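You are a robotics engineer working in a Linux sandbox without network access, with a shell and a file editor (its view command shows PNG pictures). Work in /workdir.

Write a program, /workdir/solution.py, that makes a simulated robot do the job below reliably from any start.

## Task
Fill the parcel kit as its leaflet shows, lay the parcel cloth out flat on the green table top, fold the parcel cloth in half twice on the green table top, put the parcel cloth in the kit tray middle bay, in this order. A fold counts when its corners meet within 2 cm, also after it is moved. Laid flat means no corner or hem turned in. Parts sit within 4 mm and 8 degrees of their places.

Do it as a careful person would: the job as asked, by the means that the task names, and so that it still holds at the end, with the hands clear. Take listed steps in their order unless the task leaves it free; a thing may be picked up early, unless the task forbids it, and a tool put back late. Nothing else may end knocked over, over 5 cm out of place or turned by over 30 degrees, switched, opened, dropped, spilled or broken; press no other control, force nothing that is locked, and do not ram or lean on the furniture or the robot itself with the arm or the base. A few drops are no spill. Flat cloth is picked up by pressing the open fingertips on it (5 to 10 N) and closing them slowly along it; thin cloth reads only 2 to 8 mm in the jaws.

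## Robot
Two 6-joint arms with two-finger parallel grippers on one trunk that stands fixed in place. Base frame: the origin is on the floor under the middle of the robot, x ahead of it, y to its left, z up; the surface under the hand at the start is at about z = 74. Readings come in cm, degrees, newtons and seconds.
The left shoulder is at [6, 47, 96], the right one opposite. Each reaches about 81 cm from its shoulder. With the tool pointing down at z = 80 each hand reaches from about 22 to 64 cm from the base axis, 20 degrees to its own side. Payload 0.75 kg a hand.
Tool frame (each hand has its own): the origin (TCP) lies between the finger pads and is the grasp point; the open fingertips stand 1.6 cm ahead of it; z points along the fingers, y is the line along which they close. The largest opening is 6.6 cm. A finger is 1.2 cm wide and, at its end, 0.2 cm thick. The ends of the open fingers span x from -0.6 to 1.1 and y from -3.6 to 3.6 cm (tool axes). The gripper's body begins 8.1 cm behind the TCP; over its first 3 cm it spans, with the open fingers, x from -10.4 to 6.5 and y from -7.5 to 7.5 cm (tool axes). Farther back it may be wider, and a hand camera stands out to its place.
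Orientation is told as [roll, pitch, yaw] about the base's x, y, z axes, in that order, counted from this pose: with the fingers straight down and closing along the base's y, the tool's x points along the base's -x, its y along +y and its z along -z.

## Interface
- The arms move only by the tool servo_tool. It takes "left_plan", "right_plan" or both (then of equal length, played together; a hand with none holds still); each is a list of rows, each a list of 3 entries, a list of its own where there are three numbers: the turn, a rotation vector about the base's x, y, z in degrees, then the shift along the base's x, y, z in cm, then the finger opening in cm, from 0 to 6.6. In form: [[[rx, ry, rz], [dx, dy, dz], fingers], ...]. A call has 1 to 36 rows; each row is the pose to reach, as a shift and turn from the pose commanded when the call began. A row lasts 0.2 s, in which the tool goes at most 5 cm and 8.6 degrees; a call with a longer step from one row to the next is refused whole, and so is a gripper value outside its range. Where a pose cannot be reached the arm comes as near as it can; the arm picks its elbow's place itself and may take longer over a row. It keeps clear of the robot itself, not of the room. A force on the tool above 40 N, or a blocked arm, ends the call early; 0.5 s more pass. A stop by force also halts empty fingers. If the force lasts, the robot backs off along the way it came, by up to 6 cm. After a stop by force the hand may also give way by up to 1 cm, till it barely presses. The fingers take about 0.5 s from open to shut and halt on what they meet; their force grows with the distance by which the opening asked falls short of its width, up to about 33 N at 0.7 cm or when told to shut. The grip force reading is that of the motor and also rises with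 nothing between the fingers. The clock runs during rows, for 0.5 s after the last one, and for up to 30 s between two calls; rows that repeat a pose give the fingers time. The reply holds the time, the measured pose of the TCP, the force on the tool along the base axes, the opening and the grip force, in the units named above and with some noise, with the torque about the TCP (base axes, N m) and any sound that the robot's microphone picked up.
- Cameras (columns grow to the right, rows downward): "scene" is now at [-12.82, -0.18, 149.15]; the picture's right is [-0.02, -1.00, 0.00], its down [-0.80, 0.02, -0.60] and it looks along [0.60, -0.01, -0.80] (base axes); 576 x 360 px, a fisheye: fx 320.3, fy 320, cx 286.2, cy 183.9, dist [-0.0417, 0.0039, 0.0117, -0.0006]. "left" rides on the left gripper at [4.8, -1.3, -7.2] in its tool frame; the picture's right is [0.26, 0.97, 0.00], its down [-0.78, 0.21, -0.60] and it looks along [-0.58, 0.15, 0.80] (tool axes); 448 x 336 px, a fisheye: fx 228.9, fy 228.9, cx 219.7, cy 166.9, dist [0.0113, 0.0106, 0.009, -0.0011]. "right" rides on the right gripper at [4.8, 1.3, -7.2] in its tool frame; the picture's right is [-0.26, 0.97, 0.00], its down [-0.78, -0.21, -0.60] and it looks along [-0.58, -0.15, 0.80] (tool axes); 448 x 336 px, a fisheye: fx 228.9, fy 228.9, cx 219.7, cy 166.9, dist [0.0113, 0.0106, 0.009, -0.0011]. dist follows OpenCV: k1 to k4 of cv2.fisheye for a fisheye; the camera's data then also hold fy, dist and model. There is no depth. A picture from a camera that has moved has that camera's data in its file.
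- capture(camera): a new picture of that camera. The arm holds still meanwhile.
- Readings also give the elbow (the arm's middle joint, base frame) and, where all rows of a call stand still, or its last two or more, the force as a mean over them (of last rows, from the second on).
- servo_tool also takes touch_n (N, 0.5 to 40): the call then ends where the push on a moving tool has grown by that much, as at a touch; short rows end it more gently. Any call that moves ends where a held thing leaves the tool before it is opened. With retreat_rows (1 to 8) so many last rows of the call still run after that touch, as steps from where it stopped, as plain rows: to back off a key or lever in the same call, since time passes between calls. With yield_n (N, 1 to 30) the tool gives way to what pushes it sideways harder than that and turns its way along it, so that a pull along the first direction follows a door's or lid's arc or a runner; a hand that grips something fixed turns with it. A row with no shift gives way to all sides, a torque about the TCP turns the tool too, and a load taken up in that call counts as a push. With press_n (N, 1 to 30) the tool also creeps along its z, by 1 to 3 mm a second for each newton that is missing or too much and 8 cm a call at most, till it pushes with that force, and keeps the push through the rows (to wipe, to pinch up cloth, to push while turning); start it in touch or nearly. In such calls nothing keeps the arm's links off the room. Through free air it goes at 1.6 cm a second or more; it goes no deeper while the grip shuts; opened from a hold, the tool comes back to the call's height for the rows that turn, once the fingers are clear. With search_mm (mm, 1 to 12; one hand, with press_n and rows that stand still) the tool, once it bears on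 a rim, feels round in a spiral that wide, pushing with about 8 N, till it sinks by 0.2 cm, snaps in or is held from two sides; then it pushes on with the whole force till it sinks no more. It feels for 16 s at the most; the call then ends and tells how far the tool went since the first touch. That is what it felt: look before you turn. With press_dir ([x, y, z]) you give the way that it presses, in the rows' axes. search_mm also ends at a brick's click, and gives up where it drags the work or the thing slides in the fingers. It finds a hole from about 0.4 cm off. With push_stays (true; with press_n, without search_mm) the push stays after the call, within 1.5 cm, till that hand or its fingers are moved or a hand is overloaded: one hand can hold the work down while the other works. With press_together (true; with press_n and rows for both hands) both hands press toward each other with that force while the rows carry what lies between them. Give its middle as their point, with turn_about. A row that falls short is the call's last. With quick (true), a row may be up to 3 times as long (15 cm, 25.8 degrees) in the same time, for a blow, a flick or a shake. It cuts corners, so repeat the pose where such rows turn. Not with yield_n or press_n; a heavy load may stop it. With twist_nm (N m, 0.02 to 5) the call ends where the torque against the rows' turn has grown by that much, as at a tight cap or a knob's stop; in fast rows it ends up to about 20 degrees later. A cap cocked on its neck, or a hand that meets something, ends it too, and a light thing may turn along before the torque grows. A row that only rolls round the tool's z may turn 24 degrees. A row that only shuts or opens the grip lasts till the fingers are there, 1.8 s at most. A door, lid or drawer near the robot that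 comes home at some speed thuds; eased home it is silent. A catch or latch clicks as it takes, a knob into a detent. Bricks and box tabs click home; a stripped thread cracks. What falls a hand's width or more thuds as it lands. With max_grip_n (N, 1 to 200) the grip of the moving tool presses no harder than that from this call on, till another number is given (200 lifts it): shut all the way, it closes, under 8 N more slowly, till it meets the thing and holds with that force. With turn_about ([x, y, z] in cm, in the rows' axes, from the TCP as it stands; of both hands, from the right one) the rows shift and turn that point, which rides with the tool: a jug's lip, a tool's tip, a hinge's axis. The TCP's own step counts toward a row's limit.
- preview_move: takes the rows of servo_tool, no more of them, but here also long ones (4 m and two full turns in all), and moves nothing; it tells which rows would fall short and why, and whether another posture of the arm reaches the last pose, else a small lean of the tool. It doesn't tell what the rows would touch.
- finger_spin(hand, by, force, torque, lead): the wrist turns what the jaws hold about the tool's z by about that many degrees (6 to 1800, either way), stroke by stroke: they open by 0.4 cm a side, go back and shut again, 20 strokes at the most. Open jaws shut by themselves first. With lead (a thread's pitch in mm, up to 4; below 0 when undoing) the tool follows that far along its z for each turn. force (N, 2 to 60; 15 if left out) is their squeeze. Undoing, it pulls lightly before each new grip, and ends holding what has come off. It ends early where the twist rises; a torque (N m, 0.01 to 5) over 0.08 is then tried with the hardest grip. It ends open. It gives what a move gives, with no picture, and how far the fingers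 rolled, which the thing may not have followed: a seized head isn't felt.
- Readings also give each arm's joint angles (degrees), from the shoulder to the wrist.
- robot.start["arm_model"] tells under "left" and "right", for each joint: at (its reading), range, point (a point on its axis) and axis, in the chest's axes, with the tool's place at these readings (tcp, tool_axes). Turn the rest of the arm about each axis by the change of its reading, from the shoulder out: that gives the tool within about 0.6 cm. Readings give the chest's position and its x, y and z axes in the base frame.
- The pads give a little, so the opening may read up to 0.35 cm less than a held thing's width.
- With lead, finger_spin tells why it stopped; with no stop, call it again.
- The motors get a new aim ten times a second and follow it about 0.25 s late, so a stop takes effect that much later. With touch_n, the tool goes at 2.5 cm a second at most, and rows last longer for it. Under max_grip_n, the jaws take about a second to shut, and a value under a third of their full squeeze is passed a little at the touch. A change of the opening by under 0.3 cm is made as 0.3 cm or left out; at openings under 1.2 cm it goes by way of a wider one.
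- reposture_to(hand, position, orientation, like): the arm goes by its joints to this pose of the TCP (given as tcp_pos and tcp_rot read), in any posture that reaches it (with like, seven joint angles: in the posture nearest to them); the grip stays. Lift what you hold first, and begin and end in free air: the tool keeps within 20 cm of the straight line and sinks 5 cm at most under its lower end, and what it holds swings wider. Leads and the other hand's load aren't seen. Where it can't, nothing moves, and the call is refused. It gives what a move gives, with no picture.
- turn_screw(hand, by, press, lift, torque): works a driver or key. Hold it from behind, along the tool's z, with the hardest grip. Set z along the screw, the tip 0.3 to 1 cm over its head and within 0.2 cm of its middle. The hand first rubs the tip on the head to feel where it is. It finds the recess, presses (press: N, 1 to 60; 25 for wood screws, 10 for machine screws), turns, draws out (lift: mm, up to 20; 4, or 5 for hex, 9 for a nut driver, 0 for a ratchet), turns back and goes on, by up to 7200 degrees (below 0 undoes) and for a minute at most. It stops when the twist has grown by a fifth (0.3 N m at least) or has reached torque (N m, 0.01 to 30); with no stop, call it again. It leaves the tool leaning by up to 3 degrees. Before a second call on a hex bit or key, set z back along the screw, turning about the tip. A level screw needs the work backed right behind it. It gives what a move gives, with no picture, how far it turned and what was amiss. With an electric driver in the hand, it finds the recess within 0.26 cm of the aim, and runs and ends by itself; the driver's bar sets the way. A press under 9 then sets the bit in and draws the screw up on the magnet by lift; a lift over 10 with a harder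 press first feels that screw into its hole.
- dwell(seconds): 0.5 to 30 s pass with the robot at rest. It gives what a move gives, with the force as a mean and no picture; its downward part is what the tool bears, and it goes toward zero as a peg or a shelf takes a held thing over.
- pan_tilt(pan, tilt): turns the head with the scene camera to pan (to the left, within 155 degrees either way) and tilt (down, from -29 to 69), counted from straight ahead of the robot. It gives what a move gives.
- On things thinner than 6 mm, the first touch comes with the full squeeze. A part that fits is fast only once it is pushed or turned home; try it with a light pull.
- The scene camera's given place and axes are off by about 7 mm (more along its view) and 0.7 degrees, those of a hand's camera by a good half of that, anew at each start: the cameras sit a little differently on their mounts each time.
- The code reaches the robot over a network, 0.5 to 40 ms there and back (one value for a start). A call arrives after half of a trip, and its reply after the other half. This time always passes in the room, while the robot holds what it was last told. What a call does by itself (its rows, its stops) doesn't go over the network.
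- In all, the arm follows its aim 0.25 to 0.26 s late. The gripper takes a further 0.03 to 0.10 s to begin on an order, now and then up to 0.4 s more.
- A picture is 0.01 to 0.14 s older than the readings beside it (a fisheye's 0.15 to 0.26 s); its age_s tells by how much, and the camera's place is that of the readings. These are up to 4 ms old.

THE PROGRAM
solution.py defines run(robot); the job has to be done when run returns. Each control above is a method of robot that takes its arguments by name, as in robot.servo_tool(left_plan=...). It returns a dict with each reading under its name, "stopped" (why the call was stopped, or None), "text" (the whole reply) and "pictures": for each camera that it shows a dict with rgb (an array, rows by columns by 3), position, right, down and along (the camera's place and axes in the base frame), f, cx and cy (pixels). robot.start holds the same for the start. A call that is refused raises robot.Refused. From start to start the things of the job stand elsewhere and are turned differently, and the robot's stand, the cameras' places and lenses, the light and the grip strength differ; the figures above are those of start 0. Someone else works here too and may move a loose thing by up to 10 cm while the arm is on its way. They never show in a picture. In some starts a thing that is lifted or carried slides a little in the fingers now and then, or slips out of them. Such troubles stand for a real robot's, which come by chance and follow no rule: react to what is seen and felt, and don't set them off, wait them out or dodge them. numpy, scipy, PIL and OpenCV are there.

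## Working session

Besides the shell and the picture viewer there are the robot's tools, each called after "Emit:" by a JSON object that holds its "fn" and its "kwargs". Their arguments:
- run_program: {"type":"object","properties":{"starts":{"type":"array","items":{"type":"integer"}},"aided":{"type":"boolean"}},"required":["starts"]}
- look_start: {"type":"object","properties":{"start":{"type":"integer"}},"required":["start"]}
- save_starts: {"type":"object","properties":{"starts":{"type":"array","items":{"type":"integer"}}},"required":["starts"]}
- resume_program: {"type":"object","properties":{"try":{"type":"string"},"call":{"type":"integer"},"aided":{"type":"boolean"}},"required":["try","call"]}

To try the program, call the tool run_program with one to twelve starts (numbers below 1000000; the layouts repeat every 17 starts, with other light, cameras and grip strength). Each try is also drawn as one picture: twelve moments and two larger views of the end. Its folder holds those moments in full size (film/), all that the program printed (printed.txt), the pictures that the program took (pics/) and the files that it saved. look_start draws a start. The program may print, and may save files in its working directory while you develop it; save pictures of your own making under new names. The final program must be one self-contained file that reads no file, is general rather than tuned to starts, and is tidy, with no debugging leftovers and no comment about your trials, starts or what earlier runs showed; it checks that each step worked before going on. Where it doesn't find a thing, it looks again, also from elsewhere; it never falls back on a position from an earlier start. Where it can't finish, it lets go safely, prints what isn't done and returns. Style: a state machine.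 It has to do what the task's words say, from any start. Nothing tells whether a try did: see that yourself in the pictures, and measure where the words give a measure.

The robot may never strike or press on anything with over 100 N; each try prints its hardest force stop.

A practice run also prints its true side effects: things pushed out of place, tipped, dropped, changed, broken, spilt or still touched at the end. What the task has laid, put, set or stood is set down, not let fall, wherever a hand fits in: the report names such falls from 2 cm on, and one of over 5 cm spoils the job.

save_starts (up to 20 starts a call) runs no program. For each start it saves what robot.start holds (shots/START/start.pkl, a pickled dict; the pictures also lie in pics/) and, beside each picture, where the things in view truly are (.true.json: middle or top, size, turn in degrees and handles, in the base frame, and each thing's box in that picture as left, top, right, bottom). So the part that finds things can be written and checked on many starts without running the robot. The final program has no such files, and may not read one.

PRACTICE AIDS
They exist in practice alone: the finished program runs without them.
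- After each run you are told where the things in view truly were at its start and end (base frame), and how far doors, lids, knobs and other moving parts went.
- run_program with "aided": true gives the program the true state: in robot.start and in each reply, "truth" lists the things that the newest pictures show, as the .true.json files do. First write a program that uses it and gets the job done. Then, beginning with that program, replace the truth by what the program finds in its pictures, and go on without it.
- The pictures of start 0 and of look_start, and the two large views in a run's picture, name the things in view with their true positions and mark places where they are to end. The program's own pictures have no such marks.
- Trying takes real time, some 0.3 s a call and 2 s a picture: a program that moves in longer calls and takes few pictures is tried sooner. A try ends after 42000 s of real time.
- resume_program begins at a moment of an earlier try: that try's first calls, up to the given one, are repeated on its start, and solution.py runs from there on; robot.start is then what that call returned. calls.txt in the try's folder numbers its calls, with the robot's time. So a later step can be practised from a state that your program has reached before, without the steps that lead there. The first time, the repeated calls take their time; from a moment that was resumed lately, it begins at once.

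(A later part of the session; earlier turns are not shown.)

```bash
cd /workdir; sed -n 1,340p src/h_cloth.py
```

```text
# ---------------------------------------------------------------- laying out, folding and stowing the cloth

class Cloth:
    """Spreads the cloth by its corners, folds it twice, and lays it in the tray.

    It is folded from far to near, then from right to left, so its four corners end at the near left.
    """

    SIZES = ((SHORT, LONG), (LONG, SHORT / 2), (LONG / 2, SHORT / 2 + 1))
    CURES = ("wipe", "turn over", "wipe", "wipe")
    DUTIES = ("the cloth is not laid flat", "its first fold is not made", "its second fold is not made",
              "it is not in the middle bay")

    def __init__(self, rig, finder):
        self.rig, self.finder = rig, finder
        self.hands = Hands(rig, finder.cloth)
        self.outline = self.expected = self.tail = self.hem = self.pinched = self.closed = self.doubted = None
        self.spans, self.remedies, self.areas = [], [], []
        self.rounds = self.cures = self.lacking = self.folds = self.slides = self.stage = 0
        self.face, self.diagonal, self.slanted = 1, 1, False

    @property
    def board(self):
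        """Where the leaflet begins, behind the place for the cloth."""
        return apply(self.finder.leaflet.T, [[0, -LEAFLET.WIDTH / 2, 0], [0, 8, 0]])[:, 0].min()

    @property
    def wall(self):
        """Where the tray begins, to the right of the place for the cloth."""
        return apply(self.finder.tray.T, TRAY.pieces()[0])[:, 1].max()

    @property
    def place(self):
        """Where the middle of the flat cloth is to lie."""
        front = self.finder.front
        near = np.clip(front + 0.45 * (self.board - front - SHORT), front + 0.4, max(23, front + 3))
        return on_table((near + SHORT / 2, max(9.3, self.wall + 26)))

    @property
    def margins(self):
        """How long, short, bowed and blunt the flat cloth may seem; once it is turned over, its hems stand up a little."""
        leeway, late = np.clip((len(self.remedies) - np.array((4, 14))) / 8, 0, 1)
        over, bow, blunt = (1.3, 1.2, 1.0) if self.face > 0 else (1.8, 1.8, 1.7)
        return over, 1.3 + 0.7 * leeway, bow + 0.4 * leeway, blunt + 0.6 * late

    # ------------------------------------------------------------ looking

    def picture(self, arm=None):
        view = self.rig.picture(arm)
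        for thing in (self.finder.leaflet, self.finder.tray):
            for piece in thing.shape.pieces():
                view.hide(apply(thing.T, piece), 2)
        dbg.view(self, view)  # DBG
        return view

    def seen(self, *views):
        return Outline(views, self.finder.front, right=min(-48, self.finder.tray.T[1, 3] - 14))

    def expect(self, middle, one, other):
        """Notes a rectangle as the place where the cloth should now be."""
        shares = mesh(*[np.linspace(-0.54, 0.54, 7)] * 2)
        points = (middle + shares[np.abs(shares).max(1) > 0.5] @ (one, other))[:, :2]
        self.expected = np.maximum(points, (self.finder.front + 0.8, -np.inf))

    def look(self):
        """Looks at the cloth from both sides, and again wherever its border was hidden."""
        rig, finder = self.rig, self.finder
        points, self.expected = self.expected, None
        for arm in rig.arms:
            arm.grip = OPEN
        if points is None:
            rig.park(*rig.arms)
            finder.overview()
            points = self.seen(self.picture()).rim[::10]
        middle, views = points.mean(0), []
        wanted = {arm: points[np.sign(arm.shoulder[1]) * (points - middle)[:, 1] > -3] for arm in rig.arms}
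        for distance in (36, 30, 38):
            goals = {arm: rig.viewpoint(arm, on_table((own.min(0) + own.max(0)) / 2), distance,
                                        pitches=(-15, -30, -45, 0), points=on_table(own)) for arm, own in wanted.items()}
            goals = {arm: T for arm, T in goals.items() if T is not None}
            crowded = len(goals) == 2 and apart(*(arm.balls(T, OPEN) for arm, T in goals.items())) < 4
            for group in [{arm: T} for arm, T in goals.items()] if crowded else [goals]:
                rig.go_all(({rig.other(arm): rig.other(arm).park for arm in group} if crowded else {}) | group)
                views += [self.picture(arm) for arm in group]
            views.append(self.picture())
            self.outline = self.seen(*views)
            hidden = self.outline.rim[~self.outline.sure]
            if len(hidden) < 12:
                break
            hidden = hidden[norm(hidden - hidden[len(hidden) // 2]) < 15]
            wanted = {min(rig.arms, key=lambda arm: norm(arm.shoulder[:2] - hidden.mean(0))): hidden}
        finder.cloth.shape, finder.cloth.T = Heap(self.outline.chart, self.outline.mask), np.eye(4)
        dbg.outline(self, views[-1:] + views[:-1])  # DBG

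    def approach(self, grabs, poses):
        """Brings the hands over their pinches, makes sure that the cloth still lies as it did, and gives their views.

        A raised hem may make it seem moved; that is taken to be so if the look after such a doubt found it in place.
        """
        self.hands.hover(grabs, poses)
        views = {arm: self.picture(arm) for arm in grabs}
        points, depths = on_table(self.outline.chart.xy[self.outline.mask], 0.15), self.outline.depths()[self.outline.mask]
        gone = Outline.STEP ** 2 * max((view.sees(points) & (depths > 0.3 + 0.055 * norm(points - view.eye))
                                        & (sample(view.covered(), view.pixel(points)) < 0.2)).sum() for view in views.values())
        log('gone', gone)  # DBG
        doubted, self.doubted = self.doubted, None
        if gone > 10 and (doubted is None or norm(doubted - self.outline.middle) > 1.5):
            self.doubted = self.outline.middle
            raise Retry("the cloth has been moved")
        return views

    def locate(self, ear, reach, views):
        """Moves an ear's tip to where the first view that shows them has its outermost edges meet, if that is within reach."""
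        for view in views:
            try:
                now = Outline([view], self.finder.front, ear.tip)
            except Retry:
                continue
            rim = (on_table(now.rim) - ear.tip) @ ear.axes.T
            near = rim[now.sure & (norm(rim - rim[rim.sum(1).argmin()]) < 4.5)]
            if len(near) > 20 and np.ptp(near, axis=0).min() > 1.5:
                tip = np.percentile(near, 10, axis=0)
                log('locate', view.arm and view.arm.name, ear.tip[:2], tip, len(near), norm(near - tip).min(), (ear.tip + tip @ ear.axes)[:2])  # DBG
                if norm(tip) < reach and norm(near - tip).min() < 1.8:
                    ear.tip = ear.tip + tip @ ear.axes
                    return tip @ ear.axes
        log('locate: not found', ear.tip[:2])  # DBG
        return np.zeros(3)

    def inspect(self):
        """Tells the step that the cloth is ready for."""
        self.look()
        margins = (self.margins, (2.4, 3.5, 2.5), (2.6, 3.5, 2.5))
        fault = self.outline.fault(self.SIZES[self.folds], *margins[self.folds])
        fault = dbg.verdict(self, fault)  # DBG
        if not fault:
            self.stage = self.folds + 1
            return ("fold" if self.slanted else "slant", "fold over", "stow")[self.folds]
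        print(f"the cloth is not {'folded well' if self.folds else 'flat'} yet: {fault}")
        self.folds = self.slides = self.stage = 0
        self.slanted = False
        self.remedies.append(self.remedy())
        return self.remedies[-1]

    def remedy(self):
        """The next step towards a flat cloth: it is pulled, or wiped, for as long as that gains something.

        What stays turned in is wiped out; where that fails it lies underneath, and the cloth is turned over.
        """
        self.areas.append(self.outline.area / LONG / SHORT)
        if not self.remedies:
            return "draw out"
        last, flaps = self.remedies[-1], self.flaps()
        row = len(list(itertools.takewhile(lambda step: step == last, self.remedies[::-1])))
        pulls, lacked, self.lacking = row * (last == "pull"), self.lacking, sum(flap.missing for flap in flaps)
        log('flaps', [(f.tip[:2], f.missing) for f in flaps])  # DBG
        if flaps and (last == "turn over" or last == "wipe" and row < 4 and self.lacking < lacked - 0.5):
            return "wipe"
        cure, unwiped = self.CURES[self.cures % len(self.CURES)], last == "wipe" and row == 1 and self.lacking > 1.3
        if flaps and (pulls >= (2 if self.cures else 4) or cure == "turn over" and unwiped):
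            self.cures += 1
            return cure
        area = self.areas[-1]
        gaining = pulls < 4 or area > max(self.areas[-4:-2], default=0) + 0.02
        log('frame', self.outline.frame(), area)  # DBG
        return "pull" if pulls < 7 and (area > 0.88 or gaining and area > 0.45 and self.outline.frame()[0] < 10) else "spread"

    # ------------------------------------------------------------ spreading

    def draw_out(self):
        """Drags the heap's near lobes apart and towards the robot, which bares the corners that lie in them."""
        hands, points = self.hands, self.outline.chart.xy[self.outline.mask]
        for kind, near, aside in itertools.product((Grab, Touch), (max(29, self.finder.front + 9), 34), (0, -4)):
            ends = on_table((near, max(5 + aside, self.wall + 24))) + np.outer((1, -1), 17 * Y)
            grabs = {}
            for arm, outward, end in zip(self.rig.arms, (150, -127), ends):
                reach = points @ turn(2, outward)[:2, 0]
                start = on_table(points[reach > reach.max() - 3].mean(0))
                way = start + np.array([(0, 0, 0), (0.15, 0.35, 0), (0.35, 0.7, 0), (0.65, 0.92, 0), (1, 1, 0)]) * (end - start)
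                grabs[arm] = kind.skid(way, heading(way - arm.shoulder) + 90, 1.8, 30)
            plan = hands.plan(grabs)
            log('draw way', [g.point[:2] for g in grabs.values()], ends[:, :2].tolist(), 0)  # DBG
            if plan:
                self.approach(grabs, plan[0])
                hands.drag(plan, 7)
                self.expect(ends.mean(0) + 11 * X, 28 * X, 38 * Y)
                return "inspect"
        return "spread"

    def taut(self, diagonal, indices, scores, middle, axes, inset):
        """The ways of two fingertips that stand so far inside opposite corners, and draw them to their places."""
        outline, starts, ends = self.outline, [], []
        for k in (diagonal, diagonal + 2):
            signs, corner = np.array(((-1, -1), (1, -1), (1, 1), (-1, 1))[k]), outline.rim[indices[k]]
            back = inset + 1.2 * (scores[k] < 0.2)
            starts.append(outline.foothold(indices[k] + (-1) ** k * int(back / outline.STEP), inset))
            back = np.sqrt(max(norm(starts[-1][:2] - corner) ** 2 - inset ** 2, inset ** 2))
            ends.append(middle + signs * (np.array((LONG, SHORT)) * 0.518 - (back, inset)) @ axes)
        shares, (first, last) = np.linspace(0, 1, 4), ((a - b) / 2 for a, b in (starts, ends))
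        halves = (turn(2, shares * wrap(heading(last) - heading(first))) @ unit(first)
                  * np.linspace(norm(first), norm(last), 4)[:, None])
        middles = np.linspace(np.mean(starts, 0), np.mean(ends, 0), 4)
        return sorted((middles + halves, middles - halves), key=lambda way: -way[:, 1].sum())

    def tauten(self, diagonal):
        """Presses the fingertips on two opposite corners and draws them apart; tells whether the hands could.

        That is along the given diagonal, or else along the shorter one.
        """
        hands, (_, indices, scores) = self.hands, self.outline.frame()
        tips = on_table(self.outline.rim[indices])
        yaw = heading((-1, 1, 1, -1) @ tips)
        axes = turn(2, yaw + np.clip(wrap(90 - yaw, 180), -40, 40)).T[:2]
        diagonal = norm(tips[:2] - tips[2:]).argmin() if diagonal is None else diagonal
        for inset, aside in itertools.product((1.6, 2.6, 3.6), (0, -2.5, 2.5)):
            ways = dict(zip(self.rig.arms, self.taut(diagonal, indices, scores, self.place + aside * Y, axes, inset)))
            grabs = {arm: Touch.skid(way, np.full(4, heading(way.mean(0) - arm.shoulder) + 90), 0, 15)
                     for arm, way in ways.items()}
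            plan = hands.plan(grabs)
            log('pull way', diagonal, inset, aside, [way[[0, -1], :2].tolist() for way in ways.values()], 0, plan and [list(plan[k].values()) for k in (0, -1)])  # DBG
            if plan:
                self.approach(grabs, plan[0])
                hands.drag(plan, 6)
                dbg.status('pulled')  # DBG
                self.tail, self.diagonal, self.slanted = None, diagonal, diagonal == 0
                self.expect(self.place + aside * Y, LONG * axes[0], SHORT * axes[1])
                return True
        return False

    def pull(self):
        """Draws the diagonals taut by turns."""
        if self.tauten(1 - self.diagonal if self.remedies[-2] in ("draw out", "pull") else None):
            return "inspect"
        self.remedies.append("spread")
        return "spread"

    def slant(self):
        """Draws the flat cloth's first diagonal taut once more: that slants it by as much as the second fold takes back."""
        self.tauten(0)
        self.slanted = True
        return "inspect"

    def flaps(self):
        """What is turned in of a nearly flat cloth: parts of the hem by which it was turned over, or else its blunt corners."""
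        outline, size, quad = self.outline, self.SIZES[0], self.outline.quad()
        if outline.fault(size, 2.2, 3 if self.hem is None else 5.5, 3.2):
            return []
        flaps = []
        if self.hem is not None:
            a, b = quad[np.argsort(quad @ self.hem)[:2]]
            along = unit(b - a)
            outward = unit(self.hem - (self.hem @ along) * along)
            for foot in a + np.outer((0.08, 0.92, 0.5), b - a):
                rim = on_table(outline.rim) - foot
                flaps.append(Flap(foot + SHORT * outward, -outward, SHORT - (rim @ outward)[abs(rim @ along) < 1].max(initial=0)))
        corners = map(Flap, quad, bisectors(quad), outline.chamfers(quad))
        return ([flap for flap in flaps if 1.6 < flap.missing < 7]
                or list(itertools.compress(corners, outline.bluntness(quad, size) > self.margins[3])))

    def wipe(self):
        """Wipes outward over what lies turned in on the top side, stroke by stroke from behind its tip."""
        hands, quad = self.hands, self.outline.quad()
        for count, (tip, inward, missing) in enumerate(self.flaps()):
            depths = np.linspace(2.6 * missing + 1.5, 5.5, max(1, int(0.74 * missing + 0.7)))
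            for off, arm in itertools.product((0, 20, -20, 40, -40), sorted(self.rig.arms, key=lambda arm: norm(arm.shoulder - tip))):
                along = turn(2, off) @ inward
                shoves = [Shove(Ear(tip + depth * inward + PLY * Z, along, np.cross(along, Z)), (-OPEN, 0), OPEN, -0.27)
                          for depth in depths]
                plan = hands.plan({arm: shoves[0]})
                log('wipe way', arm.name, off, tip[:2], missing, 0, plan and plan[0][arm], depths)  # DBG
                if plan:
                    (hands.hover if count else self.approach)({arm: shoves[0]}, plan[0])
                    dbg.quick(self, 'before wipe')  # DBG
                    hands.wipe(arm, shoves)
                    dbg.quick(self, 'ear wiped', arm)  # DBG
                    break
        self.expect(quad.mean(0), quad[1] - quad[0], quad[3] - quad[0])
        return "inspect"

    def pairs(self):
        """Pairs of corners, the most promising first: those that look most like the ends of a long hem."""
        found, last = [], np.array(self.spans[-2:])
        short = 0.25 if self.spans and last[-1] < 32.5 else 1.0 if len(last) == 2 and (abs(last - 36) < 4).all() else 0.6
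        for a, b in itertools.combinations(self.outline.corners()[:7], 2):
            share, angle = self.outline.between(a.point, b.point), abs(wrap(a.inward - b.inward))
            adjacent, long = expit(28 * (0.39 - share)), expit(60 * share - 0.06 * angle - 10)
            value = 0.1 + adjacent * (long + short * (1 - long))
            for corner in (a, b):
                value *= np.interp(corner.score, (0, 0.1, 0.2, 0.4, 0.55), (0.3, 0.45, 0.7, 1.1, 1.25))
                if self.tail is not None and (corner.point - self.outline.middle) @ self.tail > 4:
                    value *= 1.25
            if self.tail is not None and last[-1] >= 40:
                value *= 1 if sum(norm(self.pinched - corner.point).min() < 8 for corner in (a, b)) == 1 else 0.1
            if 17 < norm(b.point - a.point) < LONG + 2.5:
                found.append((value, a, b))
        return sorted(found, key=lambda entry: -entry[0])

    @staticmethod
    def corner_grab(corner):
        return Grab(corner.point + 2.3 * turn(2, corner.inward)[:, 0], corner.inward + 90, 4.4,
                    slack=30 if corner.score > 0.2 else 45)

    def lift_plan(self, corners, face):
        """The grabs that bring two corners up side by side, and to which side the cloth will trail from them.

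        With face -1 that is the other side, so the cloth turns over and the corners come to lie on it as dog-ears.
        """
        left, right = self.rig.arms
        grabs = {arm: self.corner_grab(corner) for arm, corner in corners.items()}
        line, middle = grabs[left].point - grabs[right].point, (grabs[left].point + grabs[right].point) / 2
        body = sum(c.score * turn(2, c.inward)[:, 0] for c in corners.values()) + 0.02 * (self.outline.middle - middle)
        sense, swivel = face * np.sign(np.cross(body, line)[2]), wrap(90 - heading(line))
        shares = np.array([0, 0.33, 0.66, 1])
        centres = middle + shares[:, None] * (on_table((36, 6)) - middle) + (7 + 25 * shares[:, None]) * Z
        for arm, side in ((left, 1), (right, -1)):
            spin = wrap(90 - 90 * sense * face - 45 * side * sense - corners[arm].inward - swivel)
            spin = np.clip(spin, *np.array((-1, 1)) * (50 if face > 0 else 100))
            grabs[arm].stops = [*(centres + side * 0.46 * turn(2, shares * swivel) @ line),
                                on_table((35 - 12 * sense, 9 + 18 * side), 1)]
            grabs[arm].spins = np.r_[shares, 1] * (swivel + spin)
        return grabs, sense

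    def choose(self, face):
        """The best pair of corners that the hands can take: grabs, plan and side; None if there is none."""
        left, right = self.rig.arms
        pairs, ease, options = self.pairs(), {}, []
        least = 0.18 if norm(self.outline.middle - on_table((36, 5))) > 13 else 0
        for value, a, b in pairs:
            for corners in ({left: a, right: b}, {left: b, right: a}):
                for key in corners.items():
                    if key not in ease:
                        ease[key] = self.hands.ease(key[0], self.corner_grab(key[1]))
                if unit(corners[left].point - corners[right].point)[1] > -0.45 and value > least * pairs[0][0]:
                    options.append((sum(ease[key] for key in corners.items()) / 6 - np.log(value), corners))
        for cost, corners in sorted(options, key=lambda entry: entry[0])[:6]:
            if np.isfinite(cost):
                grabs, sense = self.lift_plan(corners, face)
                plan = self.hands.plan(grabs)
                log('pair', cost, 0, sense, [(a.name, c.point[:2], c.inward, c.score) for a, c in corners.items()])  # DBG
                if plan:
```

```bash
cd /workdir; sed -n 340,668p src/h_cloth.py
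```

```text
                if plan:
                    return grabs, plan, sense
        return None

    def hang(self, tips):
        """How far the cloth hangs down between the hands."""
        view, drops = self.picture(), np.arange(45, 15, -0.5)
        points = np.linspace(*tips, 15)[:, None] - drops[:, None] * Z
        covered = (sample(view.covered(), view.pixel(points)) * view.sees(points)).mean(0) > 0.25
        log('hang', drops[covered.argmax()], covered.any())  # DBG
        return np.clip(drops[covered.argmax()] - 1 if covered.any() else SHORT - 3, 24, LONG - 3)

    def spread(self, face=1):
        """Lifts two corners, stretches the cloth between them and lays it down trailing; with face -1, turned over."""
        hands = self.hands
        self.rounds += 1
        choice = self.choose(face)
        if not choice or self.rounds % 8 == 0:
            return "fetch"
        grabs, plan, sense = choice
        self.approach(grabs, plan[0])
        hands.take(grabs, plan[0])
        self.finder.cloth.T = None
        hands.carry(plan[1:-1], 2.5)
        self.lay_out(hands.stretch(plan[-2]), sense, 3.0 * (face < 0 and sense < 0))
        self.face, self.hem = self.face * face, -self.tail if face < 0 else None
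        return "inspect"

    def lay_out(self, span, sense, nearer):
        """Lays down the cloth that hangs between the hands, trailing along x with this sense, so much nearer than as a rule."""
        rig, hands, front = self.rig, self.hands, self.finder.front
        sides = dict(zip(rig.arms, (Y, -Y)))
        length = SHORT - 3 if span < 40 else 23.0
        if span <= 32.5:
            hands.carry(hands.onward({arm: [on_table((35, 4), 44) + span / 2 * side] for arm, side in sides.items()}), 2.5)
            length = self.hang([apply(arm.tcp, PAD) for arm in rig.arms])
        depth = min(length + 3, SHORT)
        least = front + (1.3 if front < 20 else 2.5)
        near = np.clip(self.board - SHORT - 4.4, least, max(23, least)) + (SHORT - depth) / 2 - nearer
        drag = np.clip(self.board - 0.5 - near - depth if sense > 0 else near - 17.8, 2.0, 5)
        for smoothing, back, aside in itertools.product((True, False), (0, 1.5, 3.5), (0, -2.5, 3)):
            middle = on_table((near + depth / 2, max(9.3 if span > 32.5 else 6, self.wall + 8 + span / 2) + aside))
            end = middle - sense * (depth / 2 - 3 - back) * X
            way = trailing(end, sense * X, length, drag, length + 3 - depth)
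            way = way if smoothing else np.vstack([way, end + 0.8 * Z])
            landings = {arm: Grab(end + span / 2 * side, upright_yaw(arm.tcp) + 90, 4.6, slack=30)
                        for arm, side in sides.items() if smoothing}
            plan = hands.onward({arm: [*(way + span / 2 * side), *([landings[arm]] if smoothing else [])]
                                 for arm, side in sides.items()})
            if plan:
                break
        log('lay', span, sense, near, length, smoothing, back, aside, plan and list(plan[-1].values()))  # DBG
        if landings:
            hands.lay(landings, plan)
        else:
            hands.carry(plan)
            hands.release(rig.arms)
        self.tail, self.pinched = sense * X, end + np.outer((0.5, -0.5), span * Y)
        self.spans.append(span)
        self.expect(middle, X * depth, Y * max(span + 6, 34))

    def fetch(self):
        """Brings the cloth within reach of both hands, or shakes it up, by taking it with one."""
        hands, options = self.hands, []
        middle, shake = self.outline.middle, self.rounds % 8 == 0
        for corner, arm in itertools.product(self.outline.corners()[:7], self.rig.arms):
            grab = self.corner_grab(corner)
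            lead = unit(on_table((36, 3)) - middle)
            end = on_table((36, 3), 1) + 9 * lead
            grab.stops = [grab.point + 6 * Z, *([on_table((33, 3 - 8 * arm.sign), 44)] * shake), end + 6 * Z, end]
            grab.spins = np.zeros(len(grab.stops))
            options.append((hands.ease(arm, grab) / 3 - 3 * unit(corner.point - middle) @ lead - corner.score, arm, grab))
        for _, arm, grab in sorted(options, key=lambda entry: entry[0])[:6]:
            plan = hands.plan({arm: grab})
            if plan:
                log('fetch', arm.name, grab.point, grab.stops[-1])  # DBG
                self.approach({arm: grab}, plan[0])
                hands.take({arm: grab}, plan[0])
                self.finder.cloth.T = self.tail = None
                hands.carry(plan[1:], 2.5)
                hands.release([arm])
                return "inspect"
        raise Retry("no hand reaches the cloth")

    def put_down(self):
        """After a mishap: lowers what the hands still hold onto the middle of the table, and frees them."""
        rig, hands = self.rig, self.hands
        arms, self.expected = hands.holding, None
        for arm in rig.arms:
            if arm not in arms:
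                rig.fingers({arm: max(arm.width, 3.0)})
                rig.rise(arm)
        if len(arms) == 1:
            rig.park(rig.other(arms[0]))
        tips = np.array([apply(arm.tcp, PAD) for arm in arms])
        if arms and (tips[:, 2].max() > TABLE + 4 or tips[:, 1].max() < self.wall):
            middle, height = tips.mean(0), tips[:, 2].max() - TABLE
            offsets = (tips - middle) * (1, 1, 0)
            offsets *= 15 / max(15, norm(offsets[0]))
            lifts = [on_table(middle, 36), on_table((38, 2), 36)] * int(middle[1] < self.wall + 5)
            for x, y in ((29, 6), (33, 9), (27, 0), (36, 3)):
                way = np.array((lifts or [on_table((42, y), min(height, 36))])
                               + [on_table((x + 7, y), min(height, 36) / 2 + 1), on_table((x, y), 1)])
                plan = hands.onward({arm: way + offset for arm, offset in zip(arms, offsets)})
                if plan:
                    hands.carry(plan)
                    break
            self.tail = None
        if arms:
            hands.release(arms)

    # ------------------------------------------------------------ folding

    def crease_grabs(self, ends, way, lift):
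        """The grabs that lift the cloth by the crease between its ends, and take the crease's middle along a way."""
        ends = ends + np.outer((0.3, -0.35) if self.face > 0 else (0, 0.15), np.cross(unit(ends[0] - ends[1]), Z))
        across, grabs = unit(ends[0] - ends[1]), {}
        swivel, half = wrap(90 - heading(across)), norm(ends[0] - ends[1]) / 2 - 2.6
        for arm, sense in zip(self.rig.arms, (1, -1)):
            grab = grabs[arm] = Grab(ends.mean(0) + sense * half * across, heading(across) + 90, 4.5)
            middle = ends.mean(0) + lift * Z
            grab.stops = np.vstack([middle + sense * half * across, (middle + way[0]) / 2 + sense * half * turn(2, swivel / 2) @ across,
                                    way + sense * half * Y])
            grab.spins, grab.force = swivel * np.r_[0, 0.5, np.ones(len(way))], 6.5
        return grabs

    def fold(self):
        """Pinches the cloth at both ends of the crease, lifts it so that it hangs double, and lays it down trailing."""
        hands, quad, hang = self.hands, self.outline.quad(), SHORT / 2 - 2.2
        middles = (quad + np.roll(quad, -1, 0)) / 2
        ends = max((middles[::2], middles[1::2]), key=lambda ends: norm(ends[0] - ends[1]))
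        for x, y in itertools.product((0, 1.5, -1.5), (13.5, 11.5)):
            tips = on_table((max(29.5, self.finder.front + 6.5) + x, y))
            grabs = self.crease_grabs(ends[np.argsort(-ends[:, 1])], grazing(tips, hang, tips[0] - 20.5), hang + 5.5)
            plan = hands.plan(grabs)
            log('fold way', ends[:, :2].round(1).tolist(), tips[:2], 0)  # DBG
            if plan:
                break
        else:
            print("the hands do not reach the crease")
            self.remedies.append("pull" if self.remedies[-2:] != ["pull"] * 2 else "spread")
            return self.remedies[-1]
        self.approach(grabs, plan[0])
        dbg.status('before fold')  # DBG
        hands.take(grabs, plan[0])
        dbg.quick(self, 'f-taken')  # DBG
        self.finder.cloth.T = self.tail = None
        hands.carry(plan[1:4], 2.0)
        self.rig.call("dwell", seconds=0.5)
        dbg.quick(self, 'f-hanging')  # DBG
        hands.carry(plan[4:6], 1.5)
        dbg.quick(self, 'f-grazed')  # DBG
        hands.carry(plan[6:], 1.5)
        dbg.quick(self, 'f-landed')  # DBG
        hands.loosen(grabs, 3.0, 0.1 * Z, 2.5 * (X + Z))
        dbg.quick(self, 'f-released')  # DBG
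        self.expect(tips + SHORT / 4 * X, SHORT / 2 * X, LONG * Y)
        self.folds = 1
        return "inspect"

    def fold_over(self):
        """Lifts the strip's right end with both hands, draws its left end near, and turns the one over onto the other."""
        rig, hands, quad = self.rig, self.hands, self.outline.quad()
        start, end = (row[np.argsort(row[:, 0])] for row in np.split(quad[np.argsort(quad[:, 1])], 2))
        along = unit(end[1] - start[1])
        across = np.cross(along, Z)
        ears = {rig.left: Ear(start[0], along, across), rig.right: Ear(start[1], along, -across)}
        grabs = {rig.left: Shove(ears[rig.left], (-0.6, 2.2), 4.4, 2 * PLY, (0.29, OPEN)),
                 rig.right: Shove(ears[rig.right], (-0.6, 1.4), 4.4, 2 * PLY)}
        arc = np.array([(-22.5, 22), (-18.5, 19), (-9, 13), (-3, 5.5), (0, 1.5)]) @ (along, Z)
        for y in max(5, self.wall + 24.5) + np.array([0, 1.5, -1.5]):
            move = (y - start[0, 1] - 3.8) * along
            way = np.vstack([3 * along + 6 * Z, move + arc])
            for grab in grabs.values():
                grab.stops, grab.spins = grab.point + grab.draw + way, np.zeros(len(way))
            plan = hands.plan(grabs)
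            log('fold over way', start[:, :2].round(1).tolist(), y, 0, plan and list(plan[0].values()))  # DBG
            if plan:
                break
        else:
            print("the hands do not reach the end of the folded cloth")
            self.folds = 0
            return "spread"
        views = self.approach(grabs, plan[0])
        poses = {arm: shifted(T, self.locate(ears[arm], 2.5, [views[arm]])) for arm, T in plan[0].items()}
        dbg.quick(self, 'before')  # DBG
        hands.take(grabs, poses)
        dbg.quick(self, 'taken', rig.left)  # DBG
        self.finder.cloth.T = None
        pads = {arm: on_table(apply(arm.tcp, PAD)) for arm in grabs}
        tail = Ear(start[0] + move + 6 * along, -along, across)
        length = np.clip((pads[rig.left] - ears[rig.left].tip) @ along, 3.2, 3.9)

        def onto_tail(stops):
            shift = tail.tip - ears[rig.left].tip - 0.1 * across - (2 * length + 0.3) * along
            return hands.onward({arm: pad + shift + stops for arm, pad in pads.items()})

        hands.carry(hands.onward({arm: pad + way[:2] for arm, pad in pads.items()}) or plan[1:3], 2.2)
        self.locate(tail, 7, (self.picture(arm) for arm in (None, rig.left)))
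        dbg.quick(self, 'drawn', None, tail.tip); log('ear', length, pads[rig.left] - ears[rig.left].tip)  # DBG
        hands.carry(onto_tail(arc[1:-1] + 0.3 * along) or plan[3:-1], 2.2)
        self.locate(tail, 4, [self.picture(rig.left)])
        dbg.quick(self, 'aim', None, tail.tip)  # DBG
        hands.carry(onto_tail(np.outer((3, 1.5), Z)) or plan[-1:], 1.0)
        self.expect(tail.tip - LONG / 4 * along + SHORT / 4 * across, LONG / 2 * along, SHORT / 2 * across)
        self.folds, self.closed = 2, -along
        hands.loosen(grabs, 2.4, 1.2 * along, along + 3 * Z)
        dbg.quick(self, 'folded', rig.left)  # DBG
        rig.slide(rig.right, shifted(rig.right.tcp, 4 * Z - 14 * Y))
        hands.wipe(rig.left, [Shove(Ear(tail.tip + 4 * PLY * Z, -along, across), (-0.35, margin), OPEN, -0.23)
                              for margin in (norm(start[1] - start[0]) - 1.9, 1.9)])
        dbg.quick(self, 'wiped')  # DBG
        return "inspect"

    # ------------------------------------------------------------ stowing

    def packet(self):
        """The packet's corners, the middle of its closed edge, and the direction in which that edge faces."""
        quad = self.outline.quad()
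        middles = (quad + np.roll(quad, -1, 0)) / 2
        k = (unit(middles - quad.mean(0)) @ self.closed).argmax()
        self.closed = unit(middles[k] - middles[k - 2])
        return quad, middles[k], self.closed

    def bay(self):
        """The middle of the tray on the table, and the direction along its bays towards the robot."""
        T = self.finder.tray.T
        return on_table(pos(T)), -np.sign(T[0, 0]) * T[:3, 0]

    def lane(self, quad, goal, swivel):
        """The places of the packet's middle, and its turns, on a smooth way to the goal between tray and leaflet."""
        tray, leaflet, middle = self.finder.tray, self.finder.leaflet, quad.mean(0)
        rim = np.vstack(np.linspace(quad, np.roll(quad, 1, 0), 9)) - middle
        gate = (apply(tray.T, TRAY.half) + apply(leaflet.T, -LEAFLET.WIDTH / 2 * Y)) / 2
        marks = np.array([middle, *[gate, on_table((goal[0], self.wall))] * int(middle[1] > self.wall), goal])
        arcs = np.r_[0, np.cumsum(norm(np.diff(marks[:, :2], axis=0)))]
        shares = np.linspace(0, 1, 3 + 2 * int(arcs[-1] / 8))
        way = np.array([*(np.interp(shares * arcs[-1], arcs, marks[:, k]) for k in (0, 1)), swivel * shares]).T

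        def misfit(inner):
            way[1:-1] = inner.reshape(-1, 3)
            swept, steps = apply(pose(on_table(way, 1), turn(2, way[:, 2])), rim), np.diff(way, axis=0) * (1, 1, 0.2)
            gaps = np.minimum(box_distance(apply(inv(tray.T), swept)[..., :2], TRAY.half[:2]), leaflet.distance(swept))
            return np.r_[0.4 * steps.ravel(), np.diff(steps, axis=0).ravel(), np.maximum(3.5 - gaps, 0).ravel()]

        misfit(least_squares(misfit, way[1:-1].flatten(), max_nfev=30).x)
        gap = 3.5 - misfit(way[1:-1].copy())[6 * len(way) - 9:].max()  # DBG
        dbg.V['gap'] = gap  # DBG
        return on_table(way[::2]), way[::2, 2]

    def slide(self):
        """Slides the packet round the tray to behind its far wall, turning its closed edge towards the middle bay."""
        hands, arm = self.hands, self.rig.right
        (quad, edge, closed), (centre, inward) = self.packet(), self.bay()
        middle, swivel = quad.mean(0), wrap(heading(inward) - heading(closed))
        goal = centre - (16.4 + norm(edge - middle)) * inward
        way, spins = self.lane(quad, goal, swivel)
        grab = Grab.skid(way + turn(2, spins) @ (2.2 * np.cross(Z, closed)), heading(closed) + 90 + spins, 6.0)
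        plan = hands.plan({arm: grab})
        log('slide way', middle[:2], swivel, 'gap', dbg.V['gap'], np.c_[way[:, :2], spins].round(0).tolist(), 0)  # DBG
        if not plan:
            raise Retry("the right hand cannot slide the packet")
        self.approach({arm: grab}, plan[0])
        dbg.quick(self, 'before slide')  # DBG
        hands.drag(plan, 7)
        dbg.quick(self, 'slid')  # DBG
        self.closed, self.slides = inward, self.slides + 1
        self.expect(goal, LONG / 2 * inward, SHORT / 2 * np.cross(Z, inward))
        return "inspect"

    def stow(self):
        """Pinches the packet's closed edge, and tows it over the far wall into the middle bay."""
        rig, hands, finder, arm = self.rig, self.hands, self.finder, self.rig.right
        finder.follow(finder.tray, rig.picture())
        (quad, edge, closed), (centre, inward) = self.packet(), self.bay()
        side, swivel = np.cross(Z, inward), wrap(heading(inward) - heading(closed))
        beyond, aside = (centre - edge) @ inward, (quad.mean(0) - centre) @ side
        log('packet', beyond, aside, swivel)  # DBG
        if abs(beyond - 17.4) > 2.2 + self.slides / 4 or max(abs(aside), abs(swivel) / 7) > 1 + self.slides / 2:
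            return "slide"
        grab = Shove(Ear(edge, -closed, np.cross(Z, closed)), (-0.9, 0), 5.0, 2.8 * PLY)
        grab.rises = ((0.55, 0.8), (0.6, 1.3))
        way = np.array([(-16.4, 9.5), (-12.4, 12.7), (-6.4, 13.5), (-1.4, 11), (2.3, 7.5), (5.4, 4), (7.3, 1.7)]) @ (inward, Z)
        grab.stops = np.vstack([grab.point + grab.draw + 1.5 * inward + 6 * Z, centre + way])
        grab.spins = swivel * np.r_[0, np.ones(len(way))]
        plan = hands.plan({arm: grab})
        log('stow way', edge[:2], 0, plan and [plan[0][arm], plan[-1][arm]])  # DBG
        if not plan:
            raise Retry("the right hand cannot tow the packet into the tray")
        self.approach({arm: grab}, plan[0])
        dbg.quick(self, 's-before')  # DBG
        hands.take({arm: grab}, plan[0])
        dbg.quick(self, 's-taken', arm)  # DBG
        finder.cloth.T = None
        hands.carry(plan[1:], 1.5)
        dbg.quick(self, 's-landed', arm)  # DBG
        hands.loosen([arm], 3.0, 1.2 * inward + 0.3 * Z, 3.5 * Z)
        dbg.quick(self, 's-opened')  # DBG
        return "square"

    def square(self):
        """Nudges the packet's hems against the bay's far wall."""
        hands, arm, (centre, inward) = self.hands, self.rig.right, self.bay()
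        way = np.linspace((-4.6, 3), (-7.5, 3), 3) @ (inward, np.cross(inward, Z))
        grab = Grab.skid(centre + (3 + TRAY.FLOOR + 4 * PLY) * Z + way, np.full(len(way), heading(inward)), 1.5, 15)
        plan = hands.onward({arm: [grab, *grab.stops]})
        log('jog', plan and [p[arm] for p in plan], 'far wall', centre - 12.3 * inward)  # DBG
        if plan:
            self.rig.glide({arm: [shifted(plan[0][arm], 3.5 * Z)]}, 1.5, openings={arm: grab.opening})
            hands.drag(plan, 6)
            dbg.quick(self, 'b-jogged', arm)  # DBG
        return "check"

    def check(self):
        """Looks whether the packet lies in the middle bay."""
        rig, tray = self.rig, self.finder.tray
        floor = apply(tray.T, mesh(np.linspace(-7, 7, 15), np.linspace(-5, 5, 11), [TRAY.FLOOR + 1]))
        walls = apply(tray.T, TRAY.lines[np.abs(TRAY.lines[:, 1]) < 10, :3])
        rig.right.grip = OPEN
        goal = rig.viewpoint(rig.right, pos(tray.T), 28, pitches=(-30, -15, -45, 0), points=walls)
        if goal is not None:
            rig.go(rig.right, goal)
        view = rig.picture(rig.right)
        filled = (sample(view.share("cloth", "white", "tinted"), view.pixel(floor)) > 0.5)[view.sees(floor)]
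        log('check', filled.sum(), len(filled)); dbg.view(self, view, 'check'); dbg.quick(self, 'stowed')  # DBG
        if filled.sum() < 0.4 * len(filled) + 1:
            raise Retry("the packet is not in the middle bay")
        self.stage = len(self.DUTIES)
        return "finish"
```

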